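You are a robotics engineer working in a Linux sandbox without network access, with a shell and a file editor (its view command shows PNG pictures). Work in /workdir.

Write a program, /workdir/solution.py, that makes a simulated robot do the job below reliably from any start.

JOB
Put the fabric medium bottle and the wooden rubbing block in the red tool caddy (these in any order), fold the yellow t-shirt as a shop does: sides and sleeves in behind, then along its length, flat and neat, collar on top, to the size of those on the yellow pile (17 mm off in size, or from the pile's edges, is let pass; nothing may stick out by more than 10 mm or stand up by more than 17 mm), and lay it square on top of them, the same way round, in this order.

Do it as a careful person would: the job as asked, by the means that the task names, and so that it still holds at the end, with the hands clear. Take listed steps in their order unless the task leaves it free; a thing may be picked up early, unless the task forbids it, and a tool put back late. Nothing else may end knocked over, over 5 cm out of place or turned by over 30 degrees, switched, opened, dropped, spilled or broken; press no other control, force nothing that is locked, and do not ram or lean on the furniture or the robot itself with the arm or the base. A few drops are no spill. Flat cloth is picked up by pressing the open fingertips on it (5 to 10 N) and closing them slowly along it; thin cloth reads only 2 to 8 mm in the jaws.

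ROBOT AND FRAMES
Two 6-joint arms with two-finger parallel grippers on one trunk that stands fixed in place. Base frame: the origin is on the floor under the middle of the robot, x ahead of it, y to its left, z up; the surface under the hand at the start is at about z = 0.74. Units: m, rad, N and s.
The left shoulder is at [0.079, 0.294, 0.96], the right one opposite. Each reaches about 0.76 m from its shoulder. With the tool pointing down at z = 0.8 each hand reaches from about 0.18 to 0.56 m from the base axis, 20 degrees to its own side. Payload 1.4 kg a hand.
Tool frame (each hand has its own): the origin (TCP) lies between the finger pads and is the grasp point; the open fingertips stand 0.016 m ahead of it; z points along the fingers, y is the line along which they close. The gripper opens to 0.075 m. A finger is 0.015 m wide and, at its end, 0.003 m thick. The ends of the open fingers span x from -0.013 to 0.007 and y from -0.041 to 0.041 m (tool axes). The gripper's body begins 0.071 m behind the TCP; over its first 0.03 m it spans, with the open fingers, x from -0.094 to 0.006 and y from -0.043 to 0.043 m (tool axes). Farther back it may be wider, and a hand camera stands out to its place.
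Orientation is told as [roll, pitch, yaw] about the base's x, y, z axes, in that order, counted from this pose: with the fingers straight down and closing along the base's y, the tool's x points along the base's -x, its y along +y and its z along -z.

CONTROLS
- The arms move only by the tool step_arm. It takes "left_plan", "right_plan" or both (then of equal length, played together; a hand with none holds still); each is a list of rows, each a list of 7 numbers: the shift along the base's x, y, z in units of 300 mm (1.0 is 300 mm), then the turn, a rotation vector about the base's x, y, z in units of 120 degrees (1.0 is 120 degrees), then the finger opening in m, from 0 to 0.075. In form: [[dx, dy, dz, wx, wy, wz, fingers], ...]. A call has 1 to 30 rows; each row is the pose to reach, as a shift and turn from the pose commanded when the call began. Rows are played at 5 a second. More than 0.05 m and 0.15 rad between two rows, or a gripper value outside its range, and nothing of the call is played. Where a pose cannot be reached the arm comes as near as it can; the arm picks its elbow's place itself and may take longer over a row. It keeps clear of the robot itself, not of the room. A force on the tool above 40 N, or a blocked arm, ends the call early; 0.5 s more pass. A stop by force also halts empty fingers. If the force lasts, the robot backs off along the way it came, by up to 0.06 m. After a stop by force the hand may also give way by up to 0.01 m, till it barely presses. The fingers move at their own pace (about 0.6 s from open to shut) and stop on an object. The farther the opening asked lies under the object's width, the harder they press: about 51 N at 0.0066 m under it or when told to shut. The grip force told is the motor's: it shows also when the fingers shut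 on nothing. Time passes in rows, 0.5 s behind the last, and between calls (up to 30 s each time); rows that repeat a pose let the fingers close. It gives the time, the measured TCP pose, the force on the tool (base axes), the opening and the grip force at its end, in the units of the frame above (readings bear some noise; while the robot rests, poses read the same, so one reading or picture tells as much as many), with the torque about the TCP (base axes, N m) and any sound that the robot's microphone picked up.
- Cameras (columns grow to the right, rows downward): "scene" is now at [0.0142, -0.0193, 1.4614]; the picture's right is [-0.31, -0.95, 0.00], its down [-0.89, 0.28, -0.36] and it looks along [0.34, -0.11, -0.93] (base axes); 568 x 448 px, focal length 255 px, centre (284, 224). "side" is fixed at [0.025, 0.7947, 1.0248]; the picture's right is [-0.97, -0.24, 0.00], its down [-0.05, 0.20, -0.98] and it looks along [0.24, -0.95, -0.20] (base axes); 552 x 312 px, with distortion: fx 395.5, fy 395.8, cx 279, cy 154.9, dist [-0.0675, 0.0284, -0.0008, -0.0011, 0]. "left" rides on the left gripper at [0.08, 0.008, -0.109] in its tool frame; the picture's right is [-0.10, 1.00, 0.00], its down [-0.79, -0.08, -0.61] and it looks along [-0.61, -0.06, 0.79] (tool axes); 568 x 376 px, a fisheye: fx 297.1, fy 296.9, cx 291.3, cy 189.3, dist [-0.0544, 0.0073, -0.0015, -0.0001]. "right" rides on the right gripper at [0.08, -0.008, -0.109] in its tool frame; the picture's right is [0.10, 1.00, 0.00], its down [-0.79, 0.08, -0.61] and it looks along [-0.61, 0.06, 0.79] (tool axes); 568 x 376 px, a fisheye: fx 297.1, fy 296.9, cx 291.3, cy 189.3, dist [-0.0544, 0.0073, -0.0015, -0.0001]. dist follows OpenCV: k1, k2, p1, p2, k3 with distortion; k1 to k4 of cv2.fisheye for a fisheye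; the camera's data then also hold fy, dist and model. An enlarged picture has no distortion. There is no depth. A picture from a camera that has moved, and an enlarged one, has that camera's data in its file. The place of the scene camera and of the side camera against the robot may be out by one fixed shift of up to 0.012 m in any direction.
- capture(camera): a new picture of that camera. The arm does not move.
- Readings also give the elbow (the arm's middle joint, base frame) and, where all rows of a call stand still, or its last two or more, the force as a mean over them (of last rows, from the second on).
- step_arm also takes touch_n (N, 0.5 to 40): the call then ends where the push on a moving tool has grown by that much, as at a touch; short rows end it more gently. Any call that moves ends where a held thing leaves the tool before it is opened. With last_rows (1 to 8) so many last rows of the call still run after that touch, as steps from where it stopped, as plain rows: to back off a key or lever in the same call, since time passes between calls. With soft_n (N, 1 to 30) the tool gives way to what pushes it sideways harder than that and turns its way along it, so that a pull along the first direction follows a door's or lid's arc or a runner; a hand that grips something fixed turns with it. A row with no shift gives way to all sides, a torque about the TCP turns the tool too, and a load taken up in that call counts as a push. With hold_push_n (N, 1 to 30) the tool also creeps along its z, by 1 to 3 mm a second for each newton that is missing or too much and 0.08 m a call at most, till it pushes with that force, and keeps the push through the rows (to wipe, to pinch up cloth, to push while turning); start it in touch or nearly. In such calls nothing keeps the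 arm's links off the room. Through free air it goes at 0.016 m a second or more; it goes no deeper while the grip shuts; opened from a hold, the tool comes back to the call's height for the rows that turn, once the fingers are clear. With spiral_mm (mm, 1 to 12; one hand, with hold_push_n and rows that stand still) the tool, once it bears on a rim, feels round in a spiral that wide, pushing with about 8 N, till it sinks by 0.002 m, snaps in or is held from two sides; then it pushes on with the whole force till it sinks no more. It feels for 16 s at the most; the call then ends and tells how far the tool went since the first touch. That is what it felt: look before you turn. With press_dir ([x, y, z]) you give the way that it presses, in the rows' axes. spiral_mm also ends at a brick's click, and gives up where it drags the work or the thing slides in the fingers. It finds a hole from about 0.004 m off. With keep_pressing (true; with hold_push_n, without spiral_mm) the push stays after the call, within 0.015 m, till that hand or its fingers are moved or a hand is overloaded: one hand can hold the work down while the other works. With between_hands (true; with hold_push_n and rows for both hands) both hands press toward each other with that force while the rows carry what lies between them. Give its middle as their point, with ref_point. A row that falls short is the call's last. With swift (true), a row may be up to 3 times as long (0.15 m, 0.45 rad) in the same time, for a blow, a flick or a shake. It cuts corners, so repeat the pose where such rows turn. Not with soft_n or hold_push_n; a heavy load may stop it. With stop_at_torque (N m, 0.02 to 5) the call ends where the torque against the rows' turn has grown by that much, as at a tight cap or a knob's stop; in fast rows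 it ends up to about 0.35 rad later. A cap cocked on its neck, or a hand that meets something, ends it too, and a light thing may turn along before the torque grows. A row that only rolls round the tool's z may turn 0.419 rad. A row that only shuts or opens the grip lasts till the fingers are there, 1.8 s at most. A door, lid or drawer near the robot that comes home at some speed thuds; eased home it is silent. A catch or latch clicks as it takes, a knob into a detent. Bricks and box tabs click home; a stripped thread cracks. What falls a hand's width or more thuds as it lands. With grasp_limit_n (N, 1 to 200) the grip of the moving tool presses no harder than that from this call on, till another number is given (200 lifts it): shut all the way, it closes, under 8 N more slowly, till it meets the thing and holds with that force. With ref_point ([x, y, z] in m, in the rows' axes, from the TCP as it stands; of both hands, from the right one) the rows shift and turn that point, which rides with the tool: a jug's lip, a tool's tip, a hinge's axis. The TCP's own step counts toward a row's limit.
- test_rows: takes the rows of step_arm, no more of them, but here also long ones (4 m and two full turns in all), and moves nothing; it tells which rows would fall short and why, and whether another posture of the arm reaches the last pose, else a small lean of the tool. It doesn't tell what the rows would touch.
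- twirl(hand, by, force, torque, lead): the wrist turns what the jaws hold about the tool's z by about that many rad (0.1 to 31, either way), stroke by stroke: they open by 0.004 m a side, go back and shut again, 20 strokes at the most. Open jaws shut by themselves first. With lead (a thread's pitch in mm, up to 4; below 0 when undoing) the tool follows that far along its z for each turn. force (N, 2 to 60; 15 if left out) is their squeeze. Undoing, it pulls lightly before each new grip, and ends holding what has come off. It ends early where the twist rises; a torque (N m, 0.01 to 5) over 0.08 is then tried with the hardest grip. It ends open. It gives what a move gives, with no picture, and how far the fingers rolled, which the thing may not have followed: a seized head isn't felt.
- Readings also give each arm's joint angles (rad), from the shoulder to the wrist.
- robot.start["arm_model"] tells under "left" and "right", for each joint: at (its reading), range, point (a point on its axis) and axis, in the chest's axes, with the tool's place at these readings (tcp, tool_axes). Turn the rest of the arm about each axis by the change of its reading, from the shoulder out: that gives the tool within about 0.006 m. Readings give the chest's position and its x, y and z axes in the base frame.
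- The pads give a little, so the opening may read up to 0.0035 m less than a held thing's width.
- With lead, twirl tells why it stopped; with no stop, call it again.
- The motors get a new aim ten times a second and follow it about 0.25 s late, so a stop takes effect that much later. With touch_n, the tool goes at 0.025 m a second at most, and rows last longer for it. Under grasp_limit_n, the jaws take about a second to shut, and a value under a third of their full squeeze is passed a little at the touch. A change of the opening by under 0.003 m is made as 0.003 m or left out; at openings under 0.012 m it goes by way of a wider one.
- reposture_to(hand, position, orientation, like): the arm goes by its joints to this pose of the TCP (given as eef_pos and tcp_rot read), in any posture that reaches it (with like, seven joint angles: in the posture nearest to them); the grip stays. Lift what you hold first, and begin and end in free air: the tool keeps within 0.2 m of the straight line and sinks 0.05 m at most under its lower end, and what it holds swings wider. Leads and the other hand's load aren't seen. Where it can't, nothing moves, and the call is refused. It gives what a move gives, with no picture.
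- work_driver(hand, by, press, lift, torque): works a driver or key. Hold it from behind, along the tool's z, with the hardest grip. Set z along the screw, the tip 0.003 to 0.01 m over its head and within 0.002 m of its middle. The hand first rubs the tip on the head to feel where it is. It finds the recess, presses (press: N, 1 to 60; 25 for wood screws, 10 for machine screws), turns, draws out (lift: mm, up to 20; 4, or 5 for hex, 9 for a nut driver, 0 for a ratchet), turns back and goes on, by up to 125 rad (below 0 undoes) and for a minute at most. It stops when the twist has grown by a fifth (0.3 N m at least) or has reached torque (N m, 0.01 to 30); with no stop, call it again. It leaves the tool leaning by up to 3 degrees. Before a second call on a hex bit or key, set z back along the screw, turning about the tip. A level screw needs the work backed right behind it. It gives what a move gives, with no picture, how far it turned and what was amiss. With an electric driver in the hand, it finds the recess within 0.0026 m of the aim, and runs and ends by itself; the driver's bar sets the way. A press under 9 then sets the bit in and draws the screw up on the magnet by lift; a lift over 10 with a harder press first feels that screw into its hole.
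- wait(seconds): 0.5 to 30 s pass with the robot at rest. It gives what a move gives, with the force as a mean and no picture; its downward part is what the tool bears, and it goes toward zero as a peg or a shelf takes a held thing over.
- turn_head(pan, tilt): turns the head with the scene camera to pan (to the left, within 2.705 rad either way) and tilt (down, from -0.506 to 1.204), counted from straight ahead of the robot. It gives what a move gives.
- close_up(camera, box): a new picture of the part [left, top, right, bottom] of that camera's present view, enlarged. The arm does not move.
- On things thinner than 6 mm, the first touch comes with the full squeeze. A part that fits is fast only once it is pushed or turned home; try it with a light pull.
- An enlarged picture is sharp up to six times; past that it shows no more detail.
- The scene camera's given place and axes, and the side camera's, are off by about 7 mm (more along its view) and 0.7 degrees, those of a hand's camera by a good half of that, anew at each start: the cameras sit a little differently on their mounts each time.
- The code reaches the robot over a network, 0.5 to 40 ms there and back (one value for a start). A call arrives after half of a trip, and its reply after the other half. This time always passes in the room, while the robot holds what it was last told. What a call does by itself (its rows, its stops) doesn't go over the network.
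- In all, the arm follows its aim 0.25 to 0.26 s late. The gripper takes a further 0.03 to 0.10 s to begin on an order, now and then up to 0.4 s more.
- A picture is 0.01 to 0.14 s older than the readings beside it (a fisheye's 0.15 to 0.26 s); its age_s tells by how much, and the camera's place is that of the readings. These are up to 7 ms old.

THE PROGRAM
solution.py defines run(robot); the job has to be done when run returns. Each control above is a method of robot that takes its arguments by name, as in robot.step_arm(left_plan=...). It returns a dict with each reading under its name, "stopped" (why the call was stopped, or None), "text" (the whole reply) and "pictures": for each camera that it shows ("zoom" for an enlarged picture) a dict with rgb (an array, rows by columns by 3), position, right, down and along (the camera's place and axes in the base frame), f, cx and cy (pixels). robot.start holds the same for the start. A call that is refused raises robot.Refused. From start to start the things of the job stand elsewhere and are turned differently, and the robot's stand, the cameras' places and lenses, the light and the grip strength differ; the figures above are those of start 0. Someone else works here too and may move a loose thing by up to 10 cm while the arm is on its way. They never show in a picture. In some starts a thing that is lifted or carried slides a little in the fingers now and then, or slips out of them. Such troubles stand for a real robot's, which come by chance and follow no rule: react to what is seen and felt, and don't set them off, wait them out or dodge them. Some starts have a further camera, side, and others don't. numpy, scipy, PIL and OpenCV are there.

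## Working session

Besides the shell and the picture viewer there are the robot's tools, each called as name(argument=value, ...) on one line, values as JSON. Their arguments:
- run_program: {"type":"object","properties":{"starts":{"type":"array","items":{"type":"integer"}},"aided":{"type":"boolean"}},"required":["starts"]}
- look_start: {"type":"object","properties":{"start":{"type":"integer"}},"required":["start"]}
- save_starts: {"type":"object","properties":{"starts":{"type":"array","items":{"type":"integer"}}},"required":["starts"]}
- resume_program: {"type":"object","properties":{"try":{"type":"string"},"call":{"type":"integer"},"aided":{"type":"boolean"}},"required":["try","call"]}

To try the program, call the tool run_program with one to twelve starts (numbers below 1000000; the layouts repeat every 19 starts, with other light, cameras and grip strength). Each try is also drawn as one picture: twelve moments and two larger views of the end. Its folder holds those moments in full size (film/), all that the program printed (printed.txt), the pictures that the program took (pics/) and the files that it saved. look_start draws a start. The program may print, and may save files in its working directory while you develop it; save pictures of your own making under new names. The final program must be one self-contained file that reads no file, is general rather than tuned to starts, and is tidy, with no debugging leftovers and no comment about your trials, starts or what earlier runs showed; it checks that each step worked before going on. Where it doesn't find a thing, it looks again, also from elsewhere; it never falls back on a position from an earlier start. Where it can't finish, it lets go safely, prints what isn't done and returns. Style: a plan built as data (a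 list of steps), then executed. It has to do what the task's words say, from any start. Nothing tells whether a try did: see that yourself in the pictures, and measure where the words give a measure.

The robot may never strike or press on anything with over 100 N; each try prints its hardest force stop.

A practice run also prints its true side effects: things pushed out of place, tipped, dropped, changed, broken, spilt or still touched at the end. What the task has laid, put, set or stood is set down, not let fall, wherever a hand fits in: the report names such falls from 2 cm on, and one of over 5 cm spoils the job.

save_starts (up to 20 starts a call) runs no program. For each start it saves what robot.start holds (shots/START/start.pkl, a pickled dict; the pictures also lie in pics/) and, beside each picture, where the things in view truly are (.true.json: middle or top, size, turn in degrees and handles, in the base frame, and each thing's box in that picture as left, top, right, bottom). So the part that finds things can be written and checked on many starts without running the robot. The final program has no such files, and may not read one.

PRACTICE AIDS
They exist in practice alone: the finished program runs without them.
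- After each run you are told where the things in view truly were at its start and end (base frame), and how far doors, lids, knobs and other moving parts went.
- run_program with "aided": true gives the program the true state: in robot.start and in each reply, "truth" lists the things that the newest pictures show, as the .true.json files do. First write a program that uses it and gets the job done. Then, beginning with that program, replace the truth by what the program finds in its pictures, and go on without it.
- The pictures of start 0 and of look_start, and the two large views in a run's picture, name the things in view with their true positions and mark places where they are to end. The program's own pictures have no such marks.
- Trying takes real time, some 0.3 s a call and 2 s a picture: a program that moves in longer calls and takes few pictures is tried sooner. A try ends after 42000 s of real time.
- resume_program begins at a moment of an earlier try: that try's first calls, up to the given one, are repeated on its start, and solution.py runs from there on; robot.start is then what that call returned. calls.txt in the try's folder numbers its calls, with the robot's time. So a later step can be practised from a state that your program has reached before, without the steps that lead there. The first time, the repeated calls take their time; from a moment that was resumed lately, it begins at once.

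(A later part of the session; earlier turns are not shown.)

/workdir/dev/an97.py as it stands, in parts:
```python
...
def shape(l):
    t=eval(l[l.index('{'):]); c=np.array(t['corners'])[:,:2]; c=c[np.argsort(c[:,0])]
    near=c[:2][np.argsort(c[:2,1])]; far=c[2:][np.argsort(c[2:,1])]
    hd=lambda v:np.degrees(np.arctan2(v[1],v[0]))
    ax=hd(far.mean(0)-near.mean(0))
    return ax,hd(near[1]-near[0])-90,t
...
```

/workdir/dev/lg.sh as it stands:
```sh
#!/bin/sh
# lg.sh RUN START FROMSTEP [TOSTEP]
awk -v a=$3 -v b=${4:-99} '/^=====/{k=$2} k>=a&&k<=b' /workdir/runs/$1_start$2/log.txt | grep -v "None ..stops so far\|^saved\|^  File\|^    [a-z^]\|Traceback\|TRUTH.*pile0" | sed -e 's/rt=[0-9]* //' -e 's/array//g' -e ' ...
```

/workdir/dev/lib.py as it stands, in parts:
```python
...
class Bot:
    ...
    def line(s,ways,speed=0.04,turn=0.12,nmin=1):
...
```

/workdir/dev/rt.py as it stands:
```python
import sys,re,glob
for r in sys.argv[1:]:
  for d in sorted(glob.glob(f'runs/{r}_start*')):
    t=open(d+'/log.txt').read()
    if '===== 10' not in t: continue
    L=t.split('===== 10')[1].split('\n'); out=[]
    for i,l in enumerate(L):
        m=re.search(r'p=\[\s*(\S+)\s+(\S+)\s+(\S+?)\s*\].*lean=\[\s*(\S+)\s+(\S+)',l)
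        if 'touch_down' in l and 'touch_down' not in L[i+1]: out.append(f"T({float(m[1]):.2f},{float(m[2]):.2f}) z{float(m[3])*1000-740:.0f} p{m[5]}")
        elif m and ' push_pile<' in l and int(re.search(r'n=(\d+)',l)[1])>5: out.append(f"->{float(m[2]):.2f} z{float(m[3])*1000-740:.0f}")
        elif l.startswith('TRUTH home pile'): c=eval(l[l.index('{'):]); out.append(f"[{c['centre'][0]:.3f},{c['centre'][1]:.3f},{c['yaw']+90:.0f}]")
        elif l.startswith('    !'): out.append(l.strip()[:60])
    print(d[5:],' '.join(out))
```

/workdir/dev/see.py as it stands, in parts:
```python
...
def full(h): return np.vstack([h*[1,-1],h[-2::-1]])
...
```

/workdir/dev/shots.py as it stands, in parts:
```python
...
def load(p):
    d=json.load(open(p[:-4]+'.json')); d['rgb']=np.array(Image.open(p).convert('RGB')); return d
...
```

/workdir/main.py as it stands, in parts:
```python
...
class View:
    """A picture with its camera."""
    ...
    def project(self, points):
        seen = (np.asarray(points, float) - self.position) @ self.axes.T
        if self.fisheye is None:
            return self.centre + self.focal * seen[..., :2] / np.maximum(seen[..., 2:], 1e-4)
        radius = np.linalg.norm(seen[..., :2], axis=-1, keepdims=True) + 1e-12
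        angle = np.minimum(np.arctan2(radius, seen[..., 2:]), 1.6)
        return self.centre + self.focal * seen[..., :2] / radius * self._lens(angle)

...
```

```bash
cd /workdir && python3 dev/rt.py 039 | cut -c1-220; for s in 59 61 52; do echo "--- $s"; W=190 dev/lg.sh 039 $s 10 | grep -v '^TRUTH\|close_up\|capture\|HOOK\|wait' | head -40; done
```

```text
039_start47 T(0.36,0.07) z9 p2 ->-0.20 z13 ->-0.49 z23 [0.506,-0.584,6] [0.515,-0.546,13]
039_start52 T(0.39,0.02) z16 p-5 ! stopped in row 6 (right hand): the force on the tool passe T(0.38,0.02) z36 p-4 [0.359,-0.110,-6] [0.369,-0.114,-9] T(0.39,0.01) z6 p-7 ->-0.26 z12 ->-0.36 z14 ! stopped in row 7 (right
039_start55 T(0.37,0.06) z13 p0 T(0.36,0.07) z20 p3 ->-0.23 z26 ->-0.53 z24 [0.349,-0.067,-4] [0.315,-0.285,-10] T(0.36,0.04) z3 p-4 ->-0.40 z8 ! stopped in row 26 (right hand): the force on the tool pass [0.349,-0.067,-
039_start57 T(0.36,0.05) z1 p2 ->-0.40 z9 [0.328,-0.507,-2] [0.338,-0.505,-4]
039_start59 T(0.35,-0.03) z10 p-12 ->-0.52 z23 ! stopped in row 28 (right hand): the force on the tool pass [0.428,-0.614,-5] [0.436,-0.575,-10] T(0.45,-0.48) z3 p-12 ->-0.58 z10 [0.422,-0.723,-1] [0.428,-0.682,-7]
039_start61 T(0.37,0.07) z4 p8 ->-0.37 z8 [0.303,-0.411,-55] [0.316,-0.414,-56]
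--- 59
===== 10 slide the pile back to its place
#271 t=305.6 move<feel_for_table n=25 R p=[ 0.3449 -0.0223 0.8594] e=[-1 4 -1] lean=[ 92 -10 0] F=[-6.0, -6.4, -0.9] w=0.075 g=0.1
#272 t=306.3 settle<feel_for_table n=1 R p=[ 0.3455 -0.0269 0.8598] e=[-1 2 0] lean=[ 92 -11 0] F=[1.4, 2.9, 1.3] w=0.075 g=0.0
#273 t=308.0 feel_for_table<push_pile n=6 R p=[ 0.3429 -0.0301 0.7593] e=[-3 -2 3] lean=[ 92 -12 1] F=[-2.1, 0.1, 3.4] w=0.075 g=0.0
#274 t=309.2 touch_down<feel_for_table n=3 R p=[ 0.3441 -0.0291 0.7515] e=[-2 0 6] lean=[ 92 -12 0] F=[-2.5, -2.3, 2.4] w=0.075 g=0.1
#275 t=310.3 touch_down<feel_for_table n=3 R p=[ 0.3457 -0.0312 0.7496] e=[ 0 -3 6] lean=[ 92 -12 0] F=[-1.9, -0.1, 6.8] w=0.075 g=0.0
#276 t=311.5 touch_down<feel_for_table n=3 R p=[ 0.3458 -0.0313 0.7495] e=[ 0 -3 6] lean=[ 92 -12 0] F=[-1.7, -0.3, 6.8] w=0.075 g=0.1
#277 t=317.6 push_pile<return_pile n=30 R p=[ 0.4395 -0.5199 0.7634] e=[0 0 0] lean=[ 91 -22 -2] F=[6.4, -1.7, -0.9] w=0.075 g=0.1
 ! stopped in row 28 (right hand): the force on the tool passed its limit at 40 N (the readings are from after the stop); the commanded pose is now the measured one ['stopped in row 28 (righ
#278 t=318.5 push_pile<return_pile n=1 R p=[ 0.4383 -0.4939 0.7726] e=[-1 1 -3] lean=[ 91 -22 -2] F=[5.8, -0.2, -2.2] w=0.075 g=0.1
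#280 t=322.8 move<park n=18 R p=[ 0.4272 -0.463 1.0423] e=[-4 0 -4] lean=[47 25 -7] F=[4.4, -2.8, 2.8] w=0.045 g=0.0
#281 t=326.8 move<park n=17 R p=[ 0.417 -0.4121 1.2726] e=[-3 8 -7] lean=[-13 80 0] F=[1.5, -2.1, 4.2] w=0.045 g=0.0
#282 t=327.6 park<push_pile reposture_to {'hand': 'right', 'position': [0.3950551333373816, -0.40991374823921783, 1.2926147371472712], 'orientation': [1.942890293094024e-16, -1.3962634015954
PILE pushed Frame(origin=([ 0.4386, -0.6219]), angle=np.float64(1.1656314172328592))
PILE Frame(origin=([ 0.4342, -0.6154]), angle=np.float64(-3.3228775588128174)) Frame(origin=([ 0.4325, -0.6885]), angle=np.float64(2.7242654787367044))
#287 t=335.1 move<feel_for_table n=28 R p=[ 0.4396 -0.4694 0.8583] e=[-6 4 -2] lean=[ 86 -10 1] F=[5.0, -0.9, 0.1] w=0.075 g=0.1
#288 t=335.9 settle<feel_for_table n=1 R p=[ 0.4476 -0.4752 0.8606] e=[-2 2 1] lean=[ 86 -12 0] F=[-7.1, 1.6, -1.1] w=0.075 g=0.1
#289 t=337.6 feel_for_table<push_pile n=6 R p=[ 0.4467 -0.4748 0.757 ] e=[-3 2 1] lean=[ 86 -11 1] F=[0.0, 0.4, 2.4] w=0.075 g=0.1
#290 t=338.8 touch_down<feel_for_table n=3 R p=[ 0.4484 -0.4754 0.751 ] e=[-1 1 6] lean=[ 86 -12 0] F=[-0.4, 0.5, 3.4] w=0.075 g=0.0
#291 t=339.9 touch_down<feel_for_table n=3 R p=[ 0.4483 -0.4754 0.7446] e=[-1 2 6] lean=[ 86 -12 0] F=[-0.6, 0.1, 2.8] w=0.075 g=0.0
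#292 t=341.0 touch_down<feel_for_table n=3 R p=[ 0.4481 -0.4762 0.7419] e=[-1 1 6] lean=[ 86 -12 0] F=[-3.1, 3.1, 9.2] w=0.0747 g=0.1
#293 t=342.1 touch_down<feel_for_table n=3 R p=[ 0.4484 -0.4763 0.7427] e=[-1 1 6] lean=[ 86 -12 0] F=[0.0, 2.3, 5.0] w=0.0747 g=0.2
#294 t=344.1 push_pile<return_pile n=7 R p=[ 0.4342 -0.5825 0.7502] e=[0 4 2] lean=[ 87 -17 0] F=[-5.5, 3.6, 1.8] w=0.075 g=0.0
#295 t=344.8 settle<push_pile n=1 R p=[ 0.4359 -0.5861 0.751 ] e=[2 3 3] lean=[ 87 -17 -1] F=[-6.2, 3.9, 2.8] w=0.075 g=0.0
#296 t=345.6 push_pile<return_pile n=1 R p=[ 0.4383 -0.564 0.76 ] e=[3 0 0] lean=[ 88 -17 0] F=[5.9, -2.2, -2.2] w=0.075 g=0.1
#298 t=349.8 move<park n=17 R p=[ 0.4296 -0.504 1.0447] e=[ 1 -3 0] lean=[43 24 -9] F=[1.7, -0.4, -3.1] w=0.045 g=0.0
#299 t=353.8 move<park n=17 R p=[ 0.419 -0.4151 1.2775] e=[-1 5 -2] lean=[-13 79 0] F=[1.8, -1.5, 5.5] w=0.045 g=0.1
#300 t=354.5 park<push_pile reposture_to {'hand': 'right', 'position': [0.3950551333373816, -0.40991374823921783, 1.2926147371472712], 'orientation': [1.942890293094024e-16, -1.3962634015954
PILE pushed Frame(origin=([ 0.4274, -0.6878]), angle=np.float64(-3.090961508462925))
PILE Frame(origin=([ 0.4295, -0.7233]), angle=np.float64(0.25398705869401095)) Frame(origin=([ 0.4325, -0.6885]), angle=np.float64(2.7242654787367044))
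errors {'left': ([ 0.6, -18. , -14.1, 0.5, -0.6, -1.1, 1.1, -1.6, -0.1]), 'right': ([12.4, -5.6, 0.3, -0.1, 0. , 0.4, 2.4, 0.4, 0.8])}
--- 61
===== 10 slide the pile back to its place
#299 t=329.4 move<feel_for_table n=23 R p=[0.3706 0.0759 0.8616] e=[0 1 2] lean=[84 8 -2] F=[-8.4, -8.6, -1.2] w=0.075 g=0.0
#300 t=331.2 feel_for_table<push_pile n=6 R p=[0.3657 0.0726 0.7587] e=[-5 -2 3] lean=[84 8 -2] F=[0.6, 0.6, 2.3] w=0.075 g=0.0
#301 t=332.3 touch_down<feel_for_table n=3 R p=[0.3671 0.0746 0.7529] e=[-4 0 6] lean=[84 8 -3] F=[-3.2, -4.4, 2.5] w=0.075 g=0.2
#302 t=333.5 touch_down<feel_for_table n=3 R p=[0.3675 0.0746 0.7482] e=[-4 0 6] lean=[84 8 -3] F=[-3.9, -3.1, 2.7] w=0.075 g=0.0
#303 t=334.6 touch_down<feel_for_table n=3 R p=[0.3673 0.0748 0.7441] e=[-4 0 6] lean=[84 8 -3] F=[0.5, -0.4, 3.7] w=0.075 g=0.0
#304 t=335.8 touch_down<feel_for_table n=3 R p=[0.367 0.075 0.7436] e=[-4 0 6] lean=[84 8 -3] F=[-5.1, -6.5, 6.9] w=0.075 g=0.0
#305 t=341.4 push_pile<return_pile n=25 R p=[ 0.4343 -0.3684 0.7482] e=[-5 2 0] lean=[ 91 -19 0] F=[0.5, 1.2, 0.9] w=0.075 g=0.0
#306 t=342.1 settle<push_pile n=1 R p=[ 0.4402 -0.3692 0.7492] e=[-3 3 1] lean=[ 91 -19 0] F=[-6.2, -0.3, 1.6] w=0.075 g=0.0
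#307 t=342.8 push_pile<return_pile n=1 R p=[ 0.441 -0.346 0.7583] e=[-1 1 -2] lean=[ 92 -20 0] F=[1.2, 0.4, -3.2] w=0.075 g=0.2
#309 t=349.5 move<park n=29 R p=[ 0.4178 -0.4152 1.2753] e=[-2 5 -5] lean=[-13 79 0] F=[0.8, -1.9, 5.9] w=0.0448 g=0.1
#310 t=350.2 park<push_pile reposture_to {'hand': 'right', 'position': [0.4180644016712579, -0.4099366843282882, 1.263932985288974], 'orientation': [1.942890293094024e-16, -1.396263401595463
PILE pushed Frame(origin=([ 0.4397, -0.4713]), angle=np.float64(1.431118793290409))
PILE Frame(origin=([ 0.3087, -0.4166]), angle=np.float64(-55.999773371802895)) Frame(origin=([ 0.4434, -0.4737]), angle=np.float64(-2.650602943477871))
 ~~~~~~^^^^^^^^^^^
main.Trouble: the pile is not back in its place

#316 t=352.9 grip n=1 L p=[0.3812 0.4191 1.1212] e=[ 1 -1 1] lean=[15 60 0] F=[2.5, 1.5, 3.0] w=0.0297 g=0.0
#316 t=352.9 grip n=1 R p=[ 0.4198 -0.4192 1.2781] e=[ 0 1 -2] lean=[-15 79 0] F=[-3.1, 0.1, -5.3] w=0.03 g=0.1
#318 t=354.3 move<park n=4 L p=[0.3745 0.4168 1.1148] e=[-6 -3 -5] lean=[15 58 0] F=[2.1, 2.7, 2.9] w=0.0448 g=0.0
#318 t=354.3 move<park n=4 R p=[ 0.4171 -0.4186 1.2707] e=[-3 1 -9] lean=[-15 78 0] F=[1.0, -1.1, 2.9] w=0.0448 g=0.0
#319 t=355.1 park reposture_to {'hand': 'left', 'position': [0.36463182997636456, 0.42277094603978943, 1.142608572607213], 'orientation': [-2.7755575615628914e-17, -1.0471975511965974, 0.261
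#320 t=355.8 park reposture_to {'hand': 'right', 'position': [0.4180644016712579, -0.4099366843282882, 1.263932985288974], 'orientation': [1.942890293094024e-16, -1.3962634015954636, -0.2617
--- 52
===== 10 slide the pile back to its place
#285 t=320.9 move<feel_for_table n=24 R p=[0.3752 0.011 0.8617] e=[-6 -2 2] lean=[83 -6 -5] F=[-0.4, -0.9, 1.8] w=0.0749 g=0.0
#286 t=321.6 settle<feel_for_table n=1 R p=[0.3843 0.0155 0.8605] e=[0 2 0] lean=[83 -5 -6] F=[-7.0, -8.4, -1.3] w=0.0749 g=0.1
#287 t=323.4 feel_for_table<push_pile n=6 R p=[0.3823 0.0133 0.759 ] e=[-2 0 3] lean=[83 -6 -6] F=[-0.4, -0.7, 3.1] w=0.0749 g=0.0
#288 t=324.5 touch_down<feel_for_table n=3 R p=[0.3861 0.0161 0.7555] e=[1 2 6] lean=[83 -6 -6] F=[-2.7, -2.1, 7.5] w=0.0749 g=0.1
#289 t=325.6 touch_down<feel_for_table n=3 R p=[0.3863 0.0166 0.7557] e=[2 3 6] lean=[83 -5 -6] F=[-3.8, -3.6, 7.4] w=0.0749 g=0.0
#291 t=326.8 move<feel_for_table n=3 R p=[0.3858 0.035 0.8562] e=[ 3 6 -4] lean=[84 -3 -6] F=[0.9, -0.5, -1.2] w=0.0749 g=0.1
#292 t=327.6 settle<feel_for_table n=1 R p=[0.3772 0.0233 0.8578] e=[-3 -1 -2] lean=[84 -5 -5] F=[7.6, 8.9, 1.7] w=0.0749 g=0.1
#293 t=329.5 feel_for_table<push_pile n=6 R p=[0.3769 0.0215 0.777 ] e=[0 0 0] lean=[84 -4 -6] F=[-2.4, -2.0, 0.2] w=0.0749 g=0.0
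 ! stopped in row 6 (right hand): the force on the tool passed its limit at 40 N (the readings are from after the stop); the commanded pose is now the measured one ['stopped in row 6 (right 
#294 t=330.6 touch_down<feel_for_table n=3 R p=[0.3761 0.0209 0.7759] e=[-1 -1 6] lean=[84 -4 -6] F=[-1.0, 0.0, 5.3] w=0.0749 g=0.2
#295 t=331.5 push_pile<return_pile n=1 R p=[0.3815 0.0485 0.7866] e=[2 2 5] lean=[85 -4 -6] F=[-6.2, -9.4, 0.0] w=0.0749 g=0.3
#297 t=337.5 move<park n=26 R p=[ 0.4157 -0.4161 1.277 ] e=[-4 4 -3] lean=[-13 78 -1] F=[-1.4, 1.9, -4.3] w=0.0449 g=0.1
#298 t=338.2 park<push_pile reposture_to {'hand': 'right', 'position': [0.40778960660159164, -0.42106564307263467, 1.2764348692078948], 'orientation': [1.942890293094024e-16, -1.396263401595
PILE pushed Frame(origin=([ 0.3657, -0.1024]), angle=np.float64(-6.003150390631843))
PILE Frame(origin=([ 0.3657, -0.1025]), angle=np.float64(-6.066161916791087)) Frame(origin=([ 0.4865, -0.6625]), angle=np.float64(-11.065728796067326))
#303 t=345.0 move<feel_for_table n=24 R p=[0.3746 0.0106 0.8608] e=[-6 -2 1] lean=[83 -6 -5] F=[2.3, 2.9, 1.9] w=0.0749 g=0.0
#304 t=345.7 settle<feel_for_table n=1 R p=[0.3846 0.0169 0.8605] e=[-1 3 0] lean=[83 -5 -6] F=[-7.4, -7.9, -0.8] w=0.0749 g=0.0
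#305 t=347.5 feel_for_table<push_pile n=6 R p=[0.3817 0.0116 0.7592] e=[-4 -2 3] lean=[83 -6 -5] F=[-0.5, -0.2, 2.8] w=0.0749 g=0.0
#306 t=348.6 touch_down<feel_for_table n=3 R p=[0.3856 0.0127 0.7534] e=[ 0 -1 6] lean=[83 -6 -6] F=[-0.4, -0.6, 4.0] w=0.0749 g=0.0
#307 t=349.7 touch_down<feel_for_table n=3 R p=[0.386 0.0126 0.7498] e=[ 1 -1 6] lean=[83 -6 -7] F=[-1.0, -0.9, 4.8] w=0.0749 g=0.0
#308 t=350.9 touch_down<feel_for_table n=3 R p=[0.3862 0.0105 0.7472] e=[ 1 -3 6] lean=[83 -7 -7] F=[-1.4, -1.2, 7.3] w=0.0749 g=0.0
#309 t=352.0 touch_down<feel_for_table n=3 R p=[0.3863 0.0096 0.7464] e=[ 1 -4 6] lean=[83 -7 -7] F=[-4.1, -5.4, 6.4] w=0.0749 g=0.0
#310 t=355.9 push_pile<return_pile n=17 R p=[ 0.3846 -0.2634 0.7524] e=[-4 -1 1] lean=[109 -20 0] F=[-0.2, 8.6, 8.9] w=0.0749 g=0.1
#311 t=357.9 push_pile<return_pile n=16 R p=[ 0.4195 -0.3591 0.7535] e=[0 0 0] lean=[109 -20 -1] F=[-0.7, -0.5, 0.7] w=0.0749 g=0.1
 ! stopped in row 7 (right hand): the force on the tool passed its limit at 40 N (the readings are from after the stop); the commanded pose is now the measured one ['stopped in row 7 (right 
#312 t=358.6 push_pile<return_pile n=1 R p=[ 0.4142 -0.3347 0.7627] e=[ 3 1 -3] lean=[109 -20 -1] F=[5.3, 0.2, -2.7] w=0.0749 g=0.1
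#314 t=362.9 move<park n=17 R p=[ 0.4141 -0.3752 1.0392] e=[-1 -4 -4] lean=[56 24 -3] F=[2.6, -0.6, -1.2] w=0.0449 g=0.1
#315 t=366.8 move<park n=17 R p=[ 0.4174 -0.4155 1.2749] e=[-3 5 -5] lean=[-13 79 0] F=[1.4, -2.6, 5.6] w=0.0449 g=0.0
#316 t=367.6 park<push_pile reposture_to {'hand': 'right', 'position': [0.40778960660159164, -0.42106564307263467, 1.2764348692078948], 'orientation': [1.942890293094024e-16, -1.396263401595
PILE pushed Frame(origin=([ 0.4493, -0.4567]), angle=np.float64(18.680579317652132))
PILE Frame(origin=([ 0.4641, -0.4539]), angle=np.float64(22.59995636283321)) Frame(origin=([ 0.4865, -0.6625]), angle=np.float64(-11.065728796067326))
#321 t=375.6 move<feel_for_table n=30 R p=[ 0.4049 -0.3189 0.858 ] e=[-7 3 -2] lean=[112 -10 1] F=[3.2, -0.7, -0.7] w=0.0749 g=0.2
#322 t=376.3 settle<feel_for_table n=1 R p=[ 0.4149 -0.3214 0.859 ] e=[-3 2 -1] lean=[112 -11 0] F=[-4.5, 0.6, 0.8] w=0.0749 g=0.0
#323 t=378.0 feel_for_table<push_pile n=6 R p=[ 0.4134 -0.3221 0.7565] e=[-4 1 1] lean=[112 -11 1] F=[0.8, 0.6, 3.0] w=0.0749 g=0.2
#324 t=379.2 touch_down<feel_for_table n=3 R p=[ 0.416 -0.3222 0.7505] e=[-1 1 6] lean=[112 -12 0] F=[0.0, 0.3, 2.8] w=0.0749 g=0.1
#325 t=380.3 touch_down<feel_for_table n=3 R p=[ 0.4157 -0.3222 0.7448] e=[-2 1 6] lean=[112 -12 0] F=[-1.2, 1.0, 2.4] w=0.0749 g=0.0
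#326 t=381.5 touch_down<feel_for_table n=3 R p=[ 0.4154 -0.322 0.7389] e=[-2 2 6] lean=[112 -12 0] F=[0.0, 0.2, 3.2] w=0.0749 g=0.0
#327 t=382.6 touch_down<feel_for_table n=3 R p=[ 0.4152 -0.3226 0.7369] e=[-2 1 6] lean=[112 -12 0] F=[-3.3, 2.4, 13.1] w=0.0749 g=0.1
#328 t=385.9 push_pile<return_pile n=14 R p=[ 0.5004 -0.5609 0.7477] e=[4 0 6] lean=[ 85 -20 -2] F=[-7.5, 5.5, 5.5] w=0.0749 g=0.1
```

```bash
cd /workdir && cat dev/dry.py | head -120; cat dev/dry_stubs.py | head -80
```

```text
"""kinematic dry run of the cloth steps with vision stubbed"""
import sys,pickle,time; sys.path[:0]=['/workdir/dev','/workdir']
import numpy as np, main as M
from main import *
np.set_printoptions(precision=3,suppress=True,linewidth=190)
XY=[(.193,-.14),(.243,-.19),(.293,-.29),(.193,-.19),(.343,-.14),(.193,-.19),(.243,-.14),(.293,-.19),(.293,-.24),(.343,-.19),(.243,-.19),(.243,-.24),(.193,-.24),(.343,-.14),(.293,-.29),(.243,-.24),(.293,-.14),(.193,-.24),(.193,-.09)]
P=[(.338,-.506,10),(.424,-.567,-5),(.425,-.682,3),(.321,-.572,14),(.444,-.469,-2),(.379,-.571,-4),(.395,-.537,-5),(.44,-.583,-4),(.416,-.618,8),(.498,-.587,1),(.368,-.542,-5),(.406,-.611,10),(.345,-.611,5),(.501,-.533,5),(.483,-.669,-10),(.394,-.614,-16),(.391,-.537,-1),(.324,-.644,5),(.404,-.485,-1)]
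LAY={k:XY[k]+P[k] for k in range(19)}; LAY[98]=(.343,-.24,.51,-.64,8); LAY[99]=(.293,-.29,.49,-.69,-12)
V='-v' in sys.argv; Q='-q' in sys.argv
class Mock:
    class Refused(Exception): pass
    def __init__(s):
        s.start=pickle.load(open('/workdir/shots/0/start.pkl','rb')); s.st=dict(s.start,stopped=None,text=''); s.t=0; s.reset()
    def reset(s): s.stat=dict(slackL=9,slackR=9,gap=9,room=9,turn=0)
    def pose(s,h):
        turn=Rotation.from_euler('xyz',s.st[h+'_tcp_rot']).as_matrix()@FINGERS_DOWN
        return np.array(s.st[h+'_eef_pos'])+turn@TCP_TO_TIP,turn
    def test_rows(s,**k): return {'text':'every row is in reach'}
    def reposture_to(s,hand,position,orientation,like):
        s.st[hand+'_eef_pos']=np.array(position); s.st[hand+'_tcp_rot']=np.array(orientation); s.cmd.pop(hand,None); return dict(s.st)
    cmd={}
    def step_arm(s,**kw):
        hs=[h for h in HANDS if h+'_plan' in kw]; base={h:(np.array(s.st[h+'_eef_pos'])-s.cmd.pop(h,0)*UP,Rotation.from_euler('xyz',s.st[h+'_tcp_rot'])) for h in hs}
        n=len(kw[hs[0]+'_plan'])
        for i in range(n):
            for h in hs:
                r=kw[h+'_plan'][i]; p=base[h][0]+np.array(r[:3])*.3; R=Rotation.from_rotvec(np.array(r[3:6])*np.radians(120))*base[h][1]
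                prev=np.array(kw[h+'_plan'][i-1]) if i else np.zeros(7)
                assert np.linalg.norm(np.array(r[:3])-prev[:3])*.3<.05,(h,i)
                turn=(R*Rotation.from_euler('xyz',s.st[h+'_tcp_rot']).inv()).magnitude(); assert turn<.15,turn
                s.st[h+'_eef_pos']=p; s.st[h+'_tcp_rot']=R.as_euler('xyz'); s.st[h+'_width']=max(r[6],.003); s.st[h+'_wrist_force']=[0,0,12]
                if 'hold_push_n' in kw: s.st[h+'_eef_pos']=p+((job.pile_top+.003 if action.__name__ in('fetch_pile',) else .7475)-s.pose(h)[0][2])*UP; s.cmd[h]=.006
            sh={h:arm_shape(h,s.pose(h)[0],s.pose(h)[1][None]) for h in HANDS}
            gap=(np.linalg.norm(sh['left'][0][0][:,None]-sh['right'][0][0],axis=2)-ARM_ROOM-ARM_ROOM[:,None]).min()
            room=min((np.linalg.norm((q:=sh[h][0][0][-len(PART_ROOM):])-np.clip(q,lo,hi),axis=1)-PART_ROOM).min() for h in HANDS for nm,(lo,hi) in [*job.arms.obstacles.items(),('p',PLATFORM)] if nm!='pile')
            if '-w' in sys.argv and room<-.004: print('      worst',action.__name__,min((round(float((r:=np.linalg.norm((q:=sh[h][0][0][-len(PART_ROOM):])-np.clip(q,lo,hi),axis=1)-PART_ROOM).min()),3),h,nm,int(r.argmin())) for h in HANDS for nm,(lo,hi) in [*job.arms.obstacles.items(),('p',PLATFORM)] if nm!='pile'),s.pose('left')[0])
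            for k,v in dict(slackL=sh['left'][1][0],slackR=sh['right'][1][0],gap=gap,room=room).items(): s.stat[k]=min(s.stat[k],round(float(v),3))
            if V and (i%3==2 or i==n-1 or min(sh[h][1][0] for h in hs)<.005):
                job.arms.reading=s.st; print('   ',*[f"{h[0]} {job.arms.measured(h).tip} {job.arms.measured(h).lean.round()} {s.st[h+'_width']:.3f}" for h in hs],round(gap,3),round(room,3),[round(float(sh[h][1][0]),3) for h in hs])
        s.t+=n*.2+.5; return dict(s.st)
M.print=lambda *a:None
exec(open('/workdir/dev/dry_stubs.py').read())
for k in [int(a) for a in sys.argv[1:] if a[0]!='-'] or LAY:
    x0,yc,px,py,pa=LAY[k]; m=Mock(); job=Job(m); job.arms.park(rise=0)
    job.shirt=Frame(np.array([x0,yc]),0.); job.table_edge=x0-.045; job.pile_home=Frame(np.array([px,py]),pa); job.set_pile(job.pile_home,PILE_Z)
    job.arms.obstacles['wall']=((-1,-2,0),(2,yc-.542,2)); job.avoid('caddy',np.array([x0+.155,yc+.385])+CORNERS*CADDY_SIZE,.78)
    job.avoid('bottle',np.array([x0+.105,yc+.393])+CORNERS*.024,.844)
    job.sight=lambda *a:None; job.hook=lambda *a:None
    print('==',k,LAY[k])
    for name,action,*a in PLAN[3:]:
        m.reset(); t0=m.t; c0=time.process_time()
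        if V: print(name)
        try: action(job,*a)
        except Trouble as e: print('  TROUBLE',name,e); break
        st=m.stat
        if not Q or min(st['slackL'],st['slackR'])<.012 or st['gap']<-.005 or st['room']<-.003:
            print(f'  {action.__name__:15s} t={m.t-t0:.0f} cpu={time.process_time()-c0:.1f}',m.stat,*([job.pile.origin,round(job.pile.angle)] if 'pile' in action.__name__ else [job.arms.aim[h].tip for h in HANDS]+[job.arms.aim[h].lean.round() for h in HANDS] if 'take' in action.__name__ else []))
E0=np.zeros((0,5))
M.locate_shirt=lambda job,g,o:(g,None); M.see_pile=lambda job,near:Frame(near,job.pile.angle if np.allclose(near,job.pile.origin) else job.shirt.angle)
def ms(job): job.marks=np.array([(0,0),(-.174,.017)]); return .184,E0
def mp(job): job.packet_length=.23; job.packet_edges=E0
M.measure_strip=ms; M.measure_packet=mp; M.near_end=lambda job,v:E0; M.pile_view=lambda job:None; M.fit_outline=lambda *a,**k:None
M.find_neck=lambda view,g,z:g.origin
def fp(job,e):
    job.__dict__['fp']=job.__dict__.get('fp',0)+1
    if '-m' in sys.argv and job.fp in (2,5):
        job.set_pile(Frame(job.pile.at((-.03,0)),job.pile.angle+8),PILE_Z); return True
    return False
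M.follow_pile=fp
def sp(job,near,z):
    if '-p' in sys.argv: print('      pile',job.pile.origin,round(job.pile.angle),job.arms.aim['right'].lean)
    return job.pile,None
M.see_print=sp
Job.look=lambda job,box:None
if '-l' in sys.argv:
    _pl=M.pressing_lean
    def pl(job,hand,point):
        r=_pl(job,hand,point)
        if hand=='left': print('   ',action.__name__,hand,point,r)
        return r
    M.pressing_lean=pl
```

```bash
cd /workdir && cat dev/rt.py; ls runs | tr '\n' ' ' | cut -c1-3000; for r in 034 035 036 037 038; do python3 dev/rt.py $r | cut -c1-260; done
```

```text
import sys,re,glob
for r in sys.argv[1:]:
  for d in sorted(glob.glob(f'runs/{r}_start*')):
    t=open(d+'/log.txt').read()
    if '===== 10' not in t: continue
    L=t.split('===== 10')[1].split('\n'); out=[]
    for i,l in enumerate(L):
        m=re.search(r'p=\[\s*(\S+)\s+(\S+)\s+(\S+?)\s*\].*lean=\[\s*(\S+)\s+(\S+)',l)
        if 'touch_down' in l and 'touch_down' not in L[i+1]: out.append(f"T({float(m[1]):.2f},{float(m[2]):.2f}) z{float(m[3])*1000-740:.0f} p{m[5]}")
        elif m and ' push_pile<' in l and int(re.search(r'n=(\d+)',l)[1])>5: out.append(f"->{float(m[2]):.2f} z{float(m[3])*1000-740:.0f}")
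        elif l.startswith('TRUTH home pile'): c=eval(l[l.index('{'):]); out.append(f"[{c['centre'][0]:.3f},{c['centre'][1]:.3f},{c['yaw']+90:.0f}]")
        elif l.startswith('    !'): out.append(l.strip()[:60])
    print(d[5:],' '.join(out))
002_start1 003_start0 004_start0 005_start0 005_start1 005_start2 005_start3 005_start4 005_start5 005_start6 005_start7 005_start8 005_start9 006_start0 006_start2 006_start21 006_start23 006_start4 006_start42 007_start0 007_start10 007_start2 007_start21 007_start23 007_start4 008_start10 009_start10 010_start10 011_start1 011_start10 011_start20 011_start25 011_start3 011_start6 012_start0 012_start1 012_start2 012_start3 013_start0 013_start10 013_start18 013_start2 013_start4 013_start7 014_start10 014_start17 014_start18 014_start2 014_start4 014_start7 015_start10 015_start105 015_start29 015_start48 015_start67 015_start86 016_start10 016_start17 016_start18 016_start2 016_start4 016_start9 017_start10 017_start17 017_start18 017_start2 017_start4 017_start9 018_start1 018_start11 018_start12 018_start13 018_start14 018_start15 018_start16 018_start17 018_start33 018_start36 018_start4 018_start8 019_start0 019_start10 019_start14 019_start17 019_start4 019_start9 020_start14 021_start0 021_start10 021_start14 021_start17 021_start4 021_start9 022_start0 022_start10 022_start14 022_start17 022_start4 022_start9 023_start0 023_start10 023_start14 023_start17 023_start4 023_start9 024_start10 025_start12 025_start13 025_start14 025_start17 025_start2 025_start9 026_start0 026_start10 026_start16 026_start6 027_start1 027_start10 027_start13 027_start18 027_start2 027_start4 028_start10 029_start10 030_start10 031_start1 031_start10 031_start13 031_start18 031_start2 031_start4 032_start10 033_start10 034_start10 034_start12 034_start18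 034_start2 034_start4 034_start9 035_start10 035_start12 035_start18 035_start2 035_start4 035_start7 036_start10 036_start12 036_start28 036_start4 036_start40 036_start7 037_start12 037_start14 037_start17 037_start4 037_start40 037_start9 038_start12 038_start14 038_start17 038_start4 038_start40 038_start9 039_start47 039_start52 039_start55 039_start57 039_start59 039_start61 
034_start12 T(0.36,0.03) z0 p-2 ->-0.46 z5 [0.325,-0.556,-3] [0.340,-0.556,-2] T(0.30,-0.45) z3 p45 ! stopped in row 3 (right hand): the force on the tool passe [0.325,-0.556,-3] [0.340,-0.556,-2] T(0.30,-0.45) z3 p45 ! stopped in row 3 (right hand): the force
034_start18 T(0.35,0.04) z-1 p0 ->-0.37 z-4 [0.360,-0.467,-15] [0.368,-0.473,-13] T(0.37,-0.35) z-4 p-12 [0.361,-0.471,-14] [0.369,-0.478,-12] T(0.37,-0.36) z-4 p-12 [0.360,-0.472,-13] [0.369,-0.479,-12] T(0.37,-0.36) z-4 p-12 [0.360,-0.473,-13] [0.369,-0.480,
034_start9 T(0.35,0.04) z2 p-4 ->-0.49 z2 [0.478,-0.583,-3] [0.489,-0.584,-1]
035_start10 T(0.35,0.03) z-2 p-2 ->-0.28 z6 [0.330,-0.372,-7] [0.340,-0.378,-9] T(0.33,-0.27) z-4 p-12 ->-0.45 z7 [0.315,-0.536,-10] [0.324,-0.542,-12] T(0.31,-0.43) z-1 p-12 [0.315,-0.536,-10] [0.324,-0.542,-12] T(0.31,-0.43) z-2 p-12 [0.314,-0.539,-11] [0.32
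035_start12 T(0.36,0.02) z1 p-6 ->-0.30 z6 [0.339,-0.407,-2] [0.351,-0.409,-6] T(0.34,-0.29) z-2 p-13 ->-0.48 z9 [0.319,-0.591,-1] [0.330,-0.591,-5] T(0.31,-0.47) z6 p45 [0.313,-0.629,-1] [0.324,-0.626,-4] T(0.30,-0.51) z6 p45 [0.312,-0.633,1] [0.323,-0.628,-2
035_start18 T(0.35,0.04) z-2 p-2 ->-0.27 z5 [0.337,-0.376,-11] [0.347,-0.377,-11] T(0.34,-0.26) z-6 p-12 ->-0.39 z3 [0.314,-0.488,-15] [0.325,-0.487,-16] T(0.33,-0.37) z-6 p-12 [0.313,-0.492,-17] [0.323,-0.490,-18] T(0.33,-0.38) z-6 p-12 [0.311,-0.496,-19] [0.
035_start2 T(0.34,-0.03) z4 p-12 ->-0.34 z12 [0.358,-0.438,-10] [0.367,-0.442,-10] T(0.37,-0.33) z2 p-21 ->-0.55 z12 [0.365,-0.654,-19] [0.374,-0.653,-20] T(0.39,-0.54) z6 p45 ->-0.59 z13 [0.369,-0.691,-20] [0.377,-0.688,-21] T(0.40,-0.59) z10 p45 ->-0.59 z15 
035_start4 T(0.35,0.02) z8 p-12 ->-0.30 z14 [0.395,-0.405,-13] [0.408,-0.408,-13] T(0.41,-0.29) z4 p-12 [0.382,-0.484,-19] [0.395,-0.483,-18] T(0.41,-0.37) z4 p-12 ->-0.38 z12 [0.376,-0.491,-19] [0.389,-0.491,-18] T(0.41,-0.38) z4 p-12 ->-0.38 z10 [0.372,-0.49
036_start10 T(0.35,0.03) z-1 p-2 ->-0.22 z7 [0.354,-0.320,3] [0.364,-0.317,0] T(0.35,-0.21) z-3 p-12 ->-0.35 z8 [0.359,-0.449,3] [0.371,-0.446,0] T(0.36,-0.34) z-1 p-12 ->-0.44 z13 [0.366,-0.537,3] [0.375,-0.532,-1]
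036_start28 T(0.39,0.05) z6 p4 ->-0.20 z12 [0.406,-0.305,18] [0.416,-0.296,16] T(0.39,-0.19) z2 p-12 ->-0.40 z15 [0.473,-0.498,15] [0.483,-0.487,16] T(0.46,-0.38) z0 p-12 ->-0.48 z15 [0.491,-0.586,2] [0.504,-0.575,5]
036_start40 T(0.34,-0.04) z0 p-12 ->-0.28 z9 [0.359,-0.389,9] [0.371,-0.380,6] T(0.35,-0.28) z6 p45 ->-0.38 z20 ! stopped in row 8 (right hand): the force on the tool passe [0.367,-0.473,10] [0.379,-0.459,8] T(0.36,-0.36) z6 p45 ->-0.43 z20 ! stopped in row 7 
036_start7 T(0.36,0.03) z2 p-2 ->-0.22 z9 [0.393,-0.312,17] [0.403,-0.302,14] T(0.36,-0.20) z-3 p-12 ->-0.39 z14 [0.443,-0.483,12] [0.454,-0.465,13] T(0.43,-0.37) z-3 p-12 ->-0.48 z13 [0.459,-0.575,-1] [0.472,-0.565,0]
037_start12 ->0.02 z21 T(0.37,0.02) z1 p-4 ->-0.23 z8 [0.330,-0.338,-7] [0.340,-0.338,-7] ->-0.22 z17 T(0.35,-0.22) z-3 p-12 ->-0.41 z4 [0.316,-0.526,-8] [0.327,-0.524,-9] ->-0.39 z18 T(0.35,-0.39) z-4 p-12 ->-0.50 z3 [0.320,-0.620,-5] [0.330,-0.614,-5]
037_start40 ->-0.04 z18 T(0.35,-0.04) z2 p-12 ->-0.28 z11 [0.404,-0.390,4] [0.420,-0.382,2] ->-0.29 z20 T(0.43,-0.29) z15 p-13 ->-0.48 z26 [0.393,-0.585,-2] [0.401,-0.486,3] ->-0.34 z19 T(0.41,-0.34) z1 p-12 ->-0.48 z10 [0.404,-0.674,0] [0.411,-0.576,3] ->-0.4
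037_start9 ->0.03 z18 T(0.37,0.03) z5 p-4 ->-0.22 z7 [0.435,-0.307,26] [0.442,-0.302,24] ->-0.21 z18 T(0.40,-0.21) z1 p-12 ->-0.39 z15 [0.504,-0.489,12] [0.514,-0.472,13] ->-0.39 z19 T(0.51,-0.39) z1 p-12 ->-0.49 z10 [0.483,-0.595,-8] [0.494,-0.591,-7]
038_start12 ->0.01 z20 T(0.36,0.02) z6 p-6 ->-0.16 z15 T(0.35,-0.16) z14 p-20 ->-0.34 z23 T(0.34,-0.34) z22 p-20 ->-0.52 z32 [0.327,-0.607,-10] [0.333,-0.432,-17]
038_start17 
038_start40 ->-0.04 z20 T(0.36,-0.04) z5 p-12 ->-0.21 z15 T(0.39,-0.21) z14 p-20 ->-0.41 z25 T(0.43,-0.41) z23 p-21 ->-0.58 z31 [0.421,-0.504,-4] [0.430,-0.382,-4] ->-0.49 z18 T(0.45,-0.49) z11 p-12 ->-0.58 z19
038_start9 ->0.06 z16 T(0.36,0.07) z7 p4 ->-0.12 z17 T(0.32,-0.12) z16 p-20 ->-0.30 z24 T(0.41,-0.30) z21 p-20 ->-0.49 z38 [0.450,-0.389,22] [0.406,-0.264,24] ->-0.11 z18 T(0.33,-0.11) z2 p-12 ->-0.24 z13 T(0.37,-0.25) z12 p-19 ->-0.37 z24 T(0.45,-0.37) z22 p-
```

```bash
cd /workdir && for r in 034 035 036 037 038; do echo "=== $r"; awk '/the pile.s way back/,0' dev/src_$r/f_fold.py | head -48; done 2>/dev/null | cut -c1-170 | head -150
```

```text
=== 034
# ---------------------------------------------------------------- the pile's way back

# How the hand is held against the pile's left foot, as (yaw, pitch), so that only the fingertips touch.
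PUSH_LEANS = [(90, -12), (90, -20), (-90, 44), (90, -6), (90, 0)]
PUSH_GAP, PUSH_DOWN = 0.02, 4


def stroke(job, goal, lean):
    """The right hand's poses, as far as it reaches, for pushing the pile to goal, and where the pile then is."""
    pile, poses = job.pile, []
    way = pile.local(goal.origin)
    contact = (-0.055 * np.clip(way[0] / max(abs(way[1]), 0.01), -0.5, 0.5), FOLDED_WIDTH / 2)
    frames = [pile.shifted((0, PUSH_GAP))] + [Frame(pile.at(part * way), pile.angle + part * (goal.angle - pile.angle))
                                              for part in np.linspace(0, 1, 2 + int(abs(way[1]) / 0.02))]
    for frame in frames:
        job.set_pile(frame if poses else pile, job.pile_top)
        pose = Pose(raised(frame.at(contact), TABLE_Z + 0.01), np.array([frame.angle + lean[0], lean[1], 0]), 0.075)
        if not job.arms.allows("right", pose.tip, pose.lean, slack=0.016)[0]:
            break
        poses.append(pose)
    job.set_pile(pile, job.pile_top)
    return poses, frames[len(poses) - 1]


def push_pile(job, goal):
    """Slides the pile toward goal with the fingertips on the table against its foot."""
    arms = job.arms
    poses, end = max((stroke(job, goal, lean) for lean in PUSH_LEANS), key=lambda found: len(found[0]))
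    if len(poses) < 3:
        raise Trouble("the hand does not get beside the pile")
    arms.move({"right": [poses[0].shifted(0.11 * UP)]})
    arms.settle({"right": poses[0]}, keep=LEVEL)
    arms.play([{"right": replace(arms.aim["right"], tip=raised(arms.aim["right"].tip, TABLE_Z + 0.02))}], pace=0.02)
    if arms.touch_down(["right"], PUSH_DOWN) and arms.measured("right").tip[2] < TABLE_Z + 0.03:
        level = arms.aim["right"].tip[2] - poses[0].tip[2]
        arms.play([{"right": pose.shifted(level * UP)} for pose in poses[1:]], hold_push_n=PUSH_DOWN, **DOWNWARD)
        job.set_pile(end, job.pile_top)
        arms.play([{"right": arms.aim["right"].shifted(raised(0.025 * end.axes[1], 0.012))}])
    arms.park(["right"], rise=0.1)


def return_pile(job):
    """Slides the pile back to its place, following it by the print of the shirt that now lies on top."""
    home, job.shirt = job.pile_home, None
    marker, _ = see_print(job, job.pile.origin, job.pile_top)
    slip, twist = marker.local(job.pile.origin), job.pile.angle - marker.angle
    for _ in range(5):
        push_pile(job, home)
=== 035
# ---------------------------------------------------------------- the pile's way back

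# How the hand is held against the pile's left foot, as (yaw, pitch), so that only the fingertips touch.
PUSH_LEANS = [(90, -12), (90, -20), (-90, 44), (90, -6), (90, 0)]
PUSH_GAP, PUSH_DOWN, PUSH_HEIGHT, LONGEST_STROKE = 0.02, 4, 0.008, 0.3


def stroke(job, goal, lean):
    """The right hand's poses, as far as it reaches, for pushing the pile to goal, and where the pile then is."""
    pile, poses = job.pile, []
    way = pile.local(goal.origin)
    contact = (-0.055 * np.clip(way[0] / max(abs(way[1]), 0.01), -0.5, 0.5), FOLDED_WIDTH / 2)
    frames = [pile.shifted((0, PUSH_GAP))] + [Frame(pile.at(part * way), pile.angle + part * (goal.angle - pile.angle))
                                              for part in np.linspace(0, 1, 2 + int(abs(way[1]) / 0.02))]
    for frame in frames[:2 + int(LONGEST_STROKE / 0.02)]:
        job.set_pile(frame if poses else pile, job.pile_top)
        pose = Pose(raised(frame.at(contact), TABLE_Z + 0.01), np.array([frame.angle + lean[0], lean[1], 0]), 0.075)
        if not job.arms.allows("right", pose.tip, pose.lean, slack=0.016)[0]:
            break
        poses.append(pose)
    job.set_pile(pile, job.pile_top)
    return poses, frames[len(poses) - 1]


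def push_pile(job, goal):
    """Slides the pile toward goal with the fingertips against its foot, just clear of the table."""
    arms = job.arms
    poses, end = max((stroke(job, goal, lean) for lean in PUSH_LEANS), key=lambda found: len(found[0]))
    if len(poses) < 3:
        raise Trouble("the hand does not get beside the pile")
    arms.move({"right": [poses[0].shifted(0.11 * UP)]})
    arms.settle({"right": poses[0]}, keep=LEVEL)
    arms.play([{"right": replace(arms.aim["right"], tip=raised(arms.aim["right"].tip, TABLE_Z + 0.02))}], pace=0.02)
    if arms.touch_down(["right"], PUSH_DOWN) and arms.measured("right").tip[2] < TABLE_Z + 0.03:
        level = arms.measured("right").tip[2] + PUSH_HEIGHT - poses[0].tip[2]
        if arms.play([{"right": pose.shifted(level * UP)} for pose in poses]):
            arms.settle({"right": poses[-1]}, keep=LEVEL)
        job.set_pile(end, job.pile_top)
        arms.play([{"right": arms.aim["right"].shifted(raised(0.025 * end.axes[1], 0.012))}])
    arms.park(["right"], rise=0.1)


def return_pile(job):
    """Slides the pile back to its place, following it by the print of the shirt that now lies on top."""
    home, job.shirt = job.pile_home, None
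    marker, _ = see_print(job, job.pile.origin, job.pile_top)
    slip, twist = marker.local(job.pile.origin), job.pile.angle - marker.angle
    for _ in range(5):
=== 036
# ---------------------------------------------------------------- the pile's way back

# How the hand is held against the pile's left foot, as (yaw, pitch), so that only the fingertips touch.
PUSH_LEANS = [(90, -12), (90, -20), (-90, 44), (90, -6), (90, 0)]
PUSH_GAP, PUSH_DOWN, PUSH_HEIGHT, PUSH_SPOT = 0.014, 4, 0.008, (0.003, FOLDED_WIDTH / 2 + 0.01)
# The sharpest turn that a pushed pile follows, in radians a metre.
SHARPEST_TURN = 3.5


def course(pile, goal):
    """The frames of one stroke toward goal. A pushed pile goes square to its side, so it is steered like a cart."""
    distance = -pile.local(goal.origin)[1]
    length = distance if distance < 0.17 else min(0.24, distance - 0.09)
    bearing = heading(goal.origin - pile.origin) + 90
    arrival = goal.angle + np.clip(bearing - goal.angle, -5, 5)
    frames, count = [pile], max(2, int(length / 0.02))
    for _ in range(count):
        aside, ahead = frames[-1].local(goal.origin) * (1, -1)
        ahead = max(ahead, 0.06)
        turn = np.clip(6 * aside / ahead ** 2 - 2 * np.radians(arrival - frames[-1].angle) / ahead, -SHARPEST_TURN, SHARPEST_TURN)
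        frames.append(Frame(frames[-1].at((0, -length / count)), frames[-1].angle + np.degrees(turn * length / count)))
    return frames


def stroke(job, frames, lean):
    """The right hand's poses, as far as it reaches, for pushing the pile through some frames, and where the pile then is."""
    pile, poses = job.pile, []
    frames = [pile.shifted((0, PUSH_GAP)), *frames]
    for frame in frames:
        job.set_pile(frame if poses else pile, job.pile_top)
        pose = Pose(raised(frame.at(PUSH_SPOT), TABLE_Z + 0.01), np.array([frame.angle + lean[0], lean[1], 0]), 0.075)
        if not job.arms.allows("right", pose.tip, pose.lean, slack=0.016)[0]:
            break
        poses.append(pose)
    job.set_pile(pile, job.pile_top)
    return poses, frames[len(poses) - 1]


def push_pile(job, goal):
    """Slides the pile toward goal with the fingertips against its foot, just clear of the table."""
    arms = job.arms
    poses, end = max((stroke(job, course(job.pile, goal), lean) for lean in PUSH_LEANS), key=lambda found: len(found[0]))
    if len(poses) < 3:
        raise Trouble("the hand does not get beside the pile")
    arms.move({"right": [poses[0].shifted(0.11 * UP)]})
    arms.settle({"right": poses[0]}, keep=LEVEL)
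    arms.play([{"right": replace(arms.aim["right"], tip=raised(arms.aim["right"].tip, TABLE_Z + 0.02))}], pace=0.02)
    if arms.touch_down(["right"], PUSH_DOWN) and arms.measured("right").tip[2] < TABLE_Z + 0.03:
=== 037
# ---------------------------------------------------------------- the pile's way back
```

```bash
cd /workdir && python3 - <<'E'
import pickle,sys,numpy as np,cv2
sys.path.insert(0,'.')
import main as M
s=pickle.load(open('shots/0/start.pkl','rb'))
v=M.View(s['pictures']['side']); im=np.array(s['pictures']['side']['rgb'])
tcp=np.array(s['left_eef_pos'])
g=np.stack(np.meshgrid(np.arange(.16,-.12,-.0004),np.arange(.22,-.05,-.0004)),-1)
P=tcp+np.stack([g[...,0],np.full(g.shape[:2],.04),g[...,1]],-1)
px=(v.project(P)-.5).astype(np.float32)
o=cv2.remap(im,px[...,0],px[...,1],cv2.INTER_CUBIC)
o=np.clip((o/255.)**.6*255,0,255).astype(np.uint8)
for x in np.arange(-.1,.16,.02): cv2.line(o,(int((.16-x)/.0004),0),(int((.16-x)/.0004),12),(255,0,0),1)
for z in np.arange(-.04,.22,.02): cv2.line(o,(0,int((.22-z)/.0004)),(12,int((.22-z)/.0004)),(255,0,0),1)
cv2.drawMarker(o,(400,550),(255,0,0),cv2.MARKER_CROSS,10)
cv2.imwrite('dev/t.png',o[...,::-1])
E
```

```text
(no output)
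```

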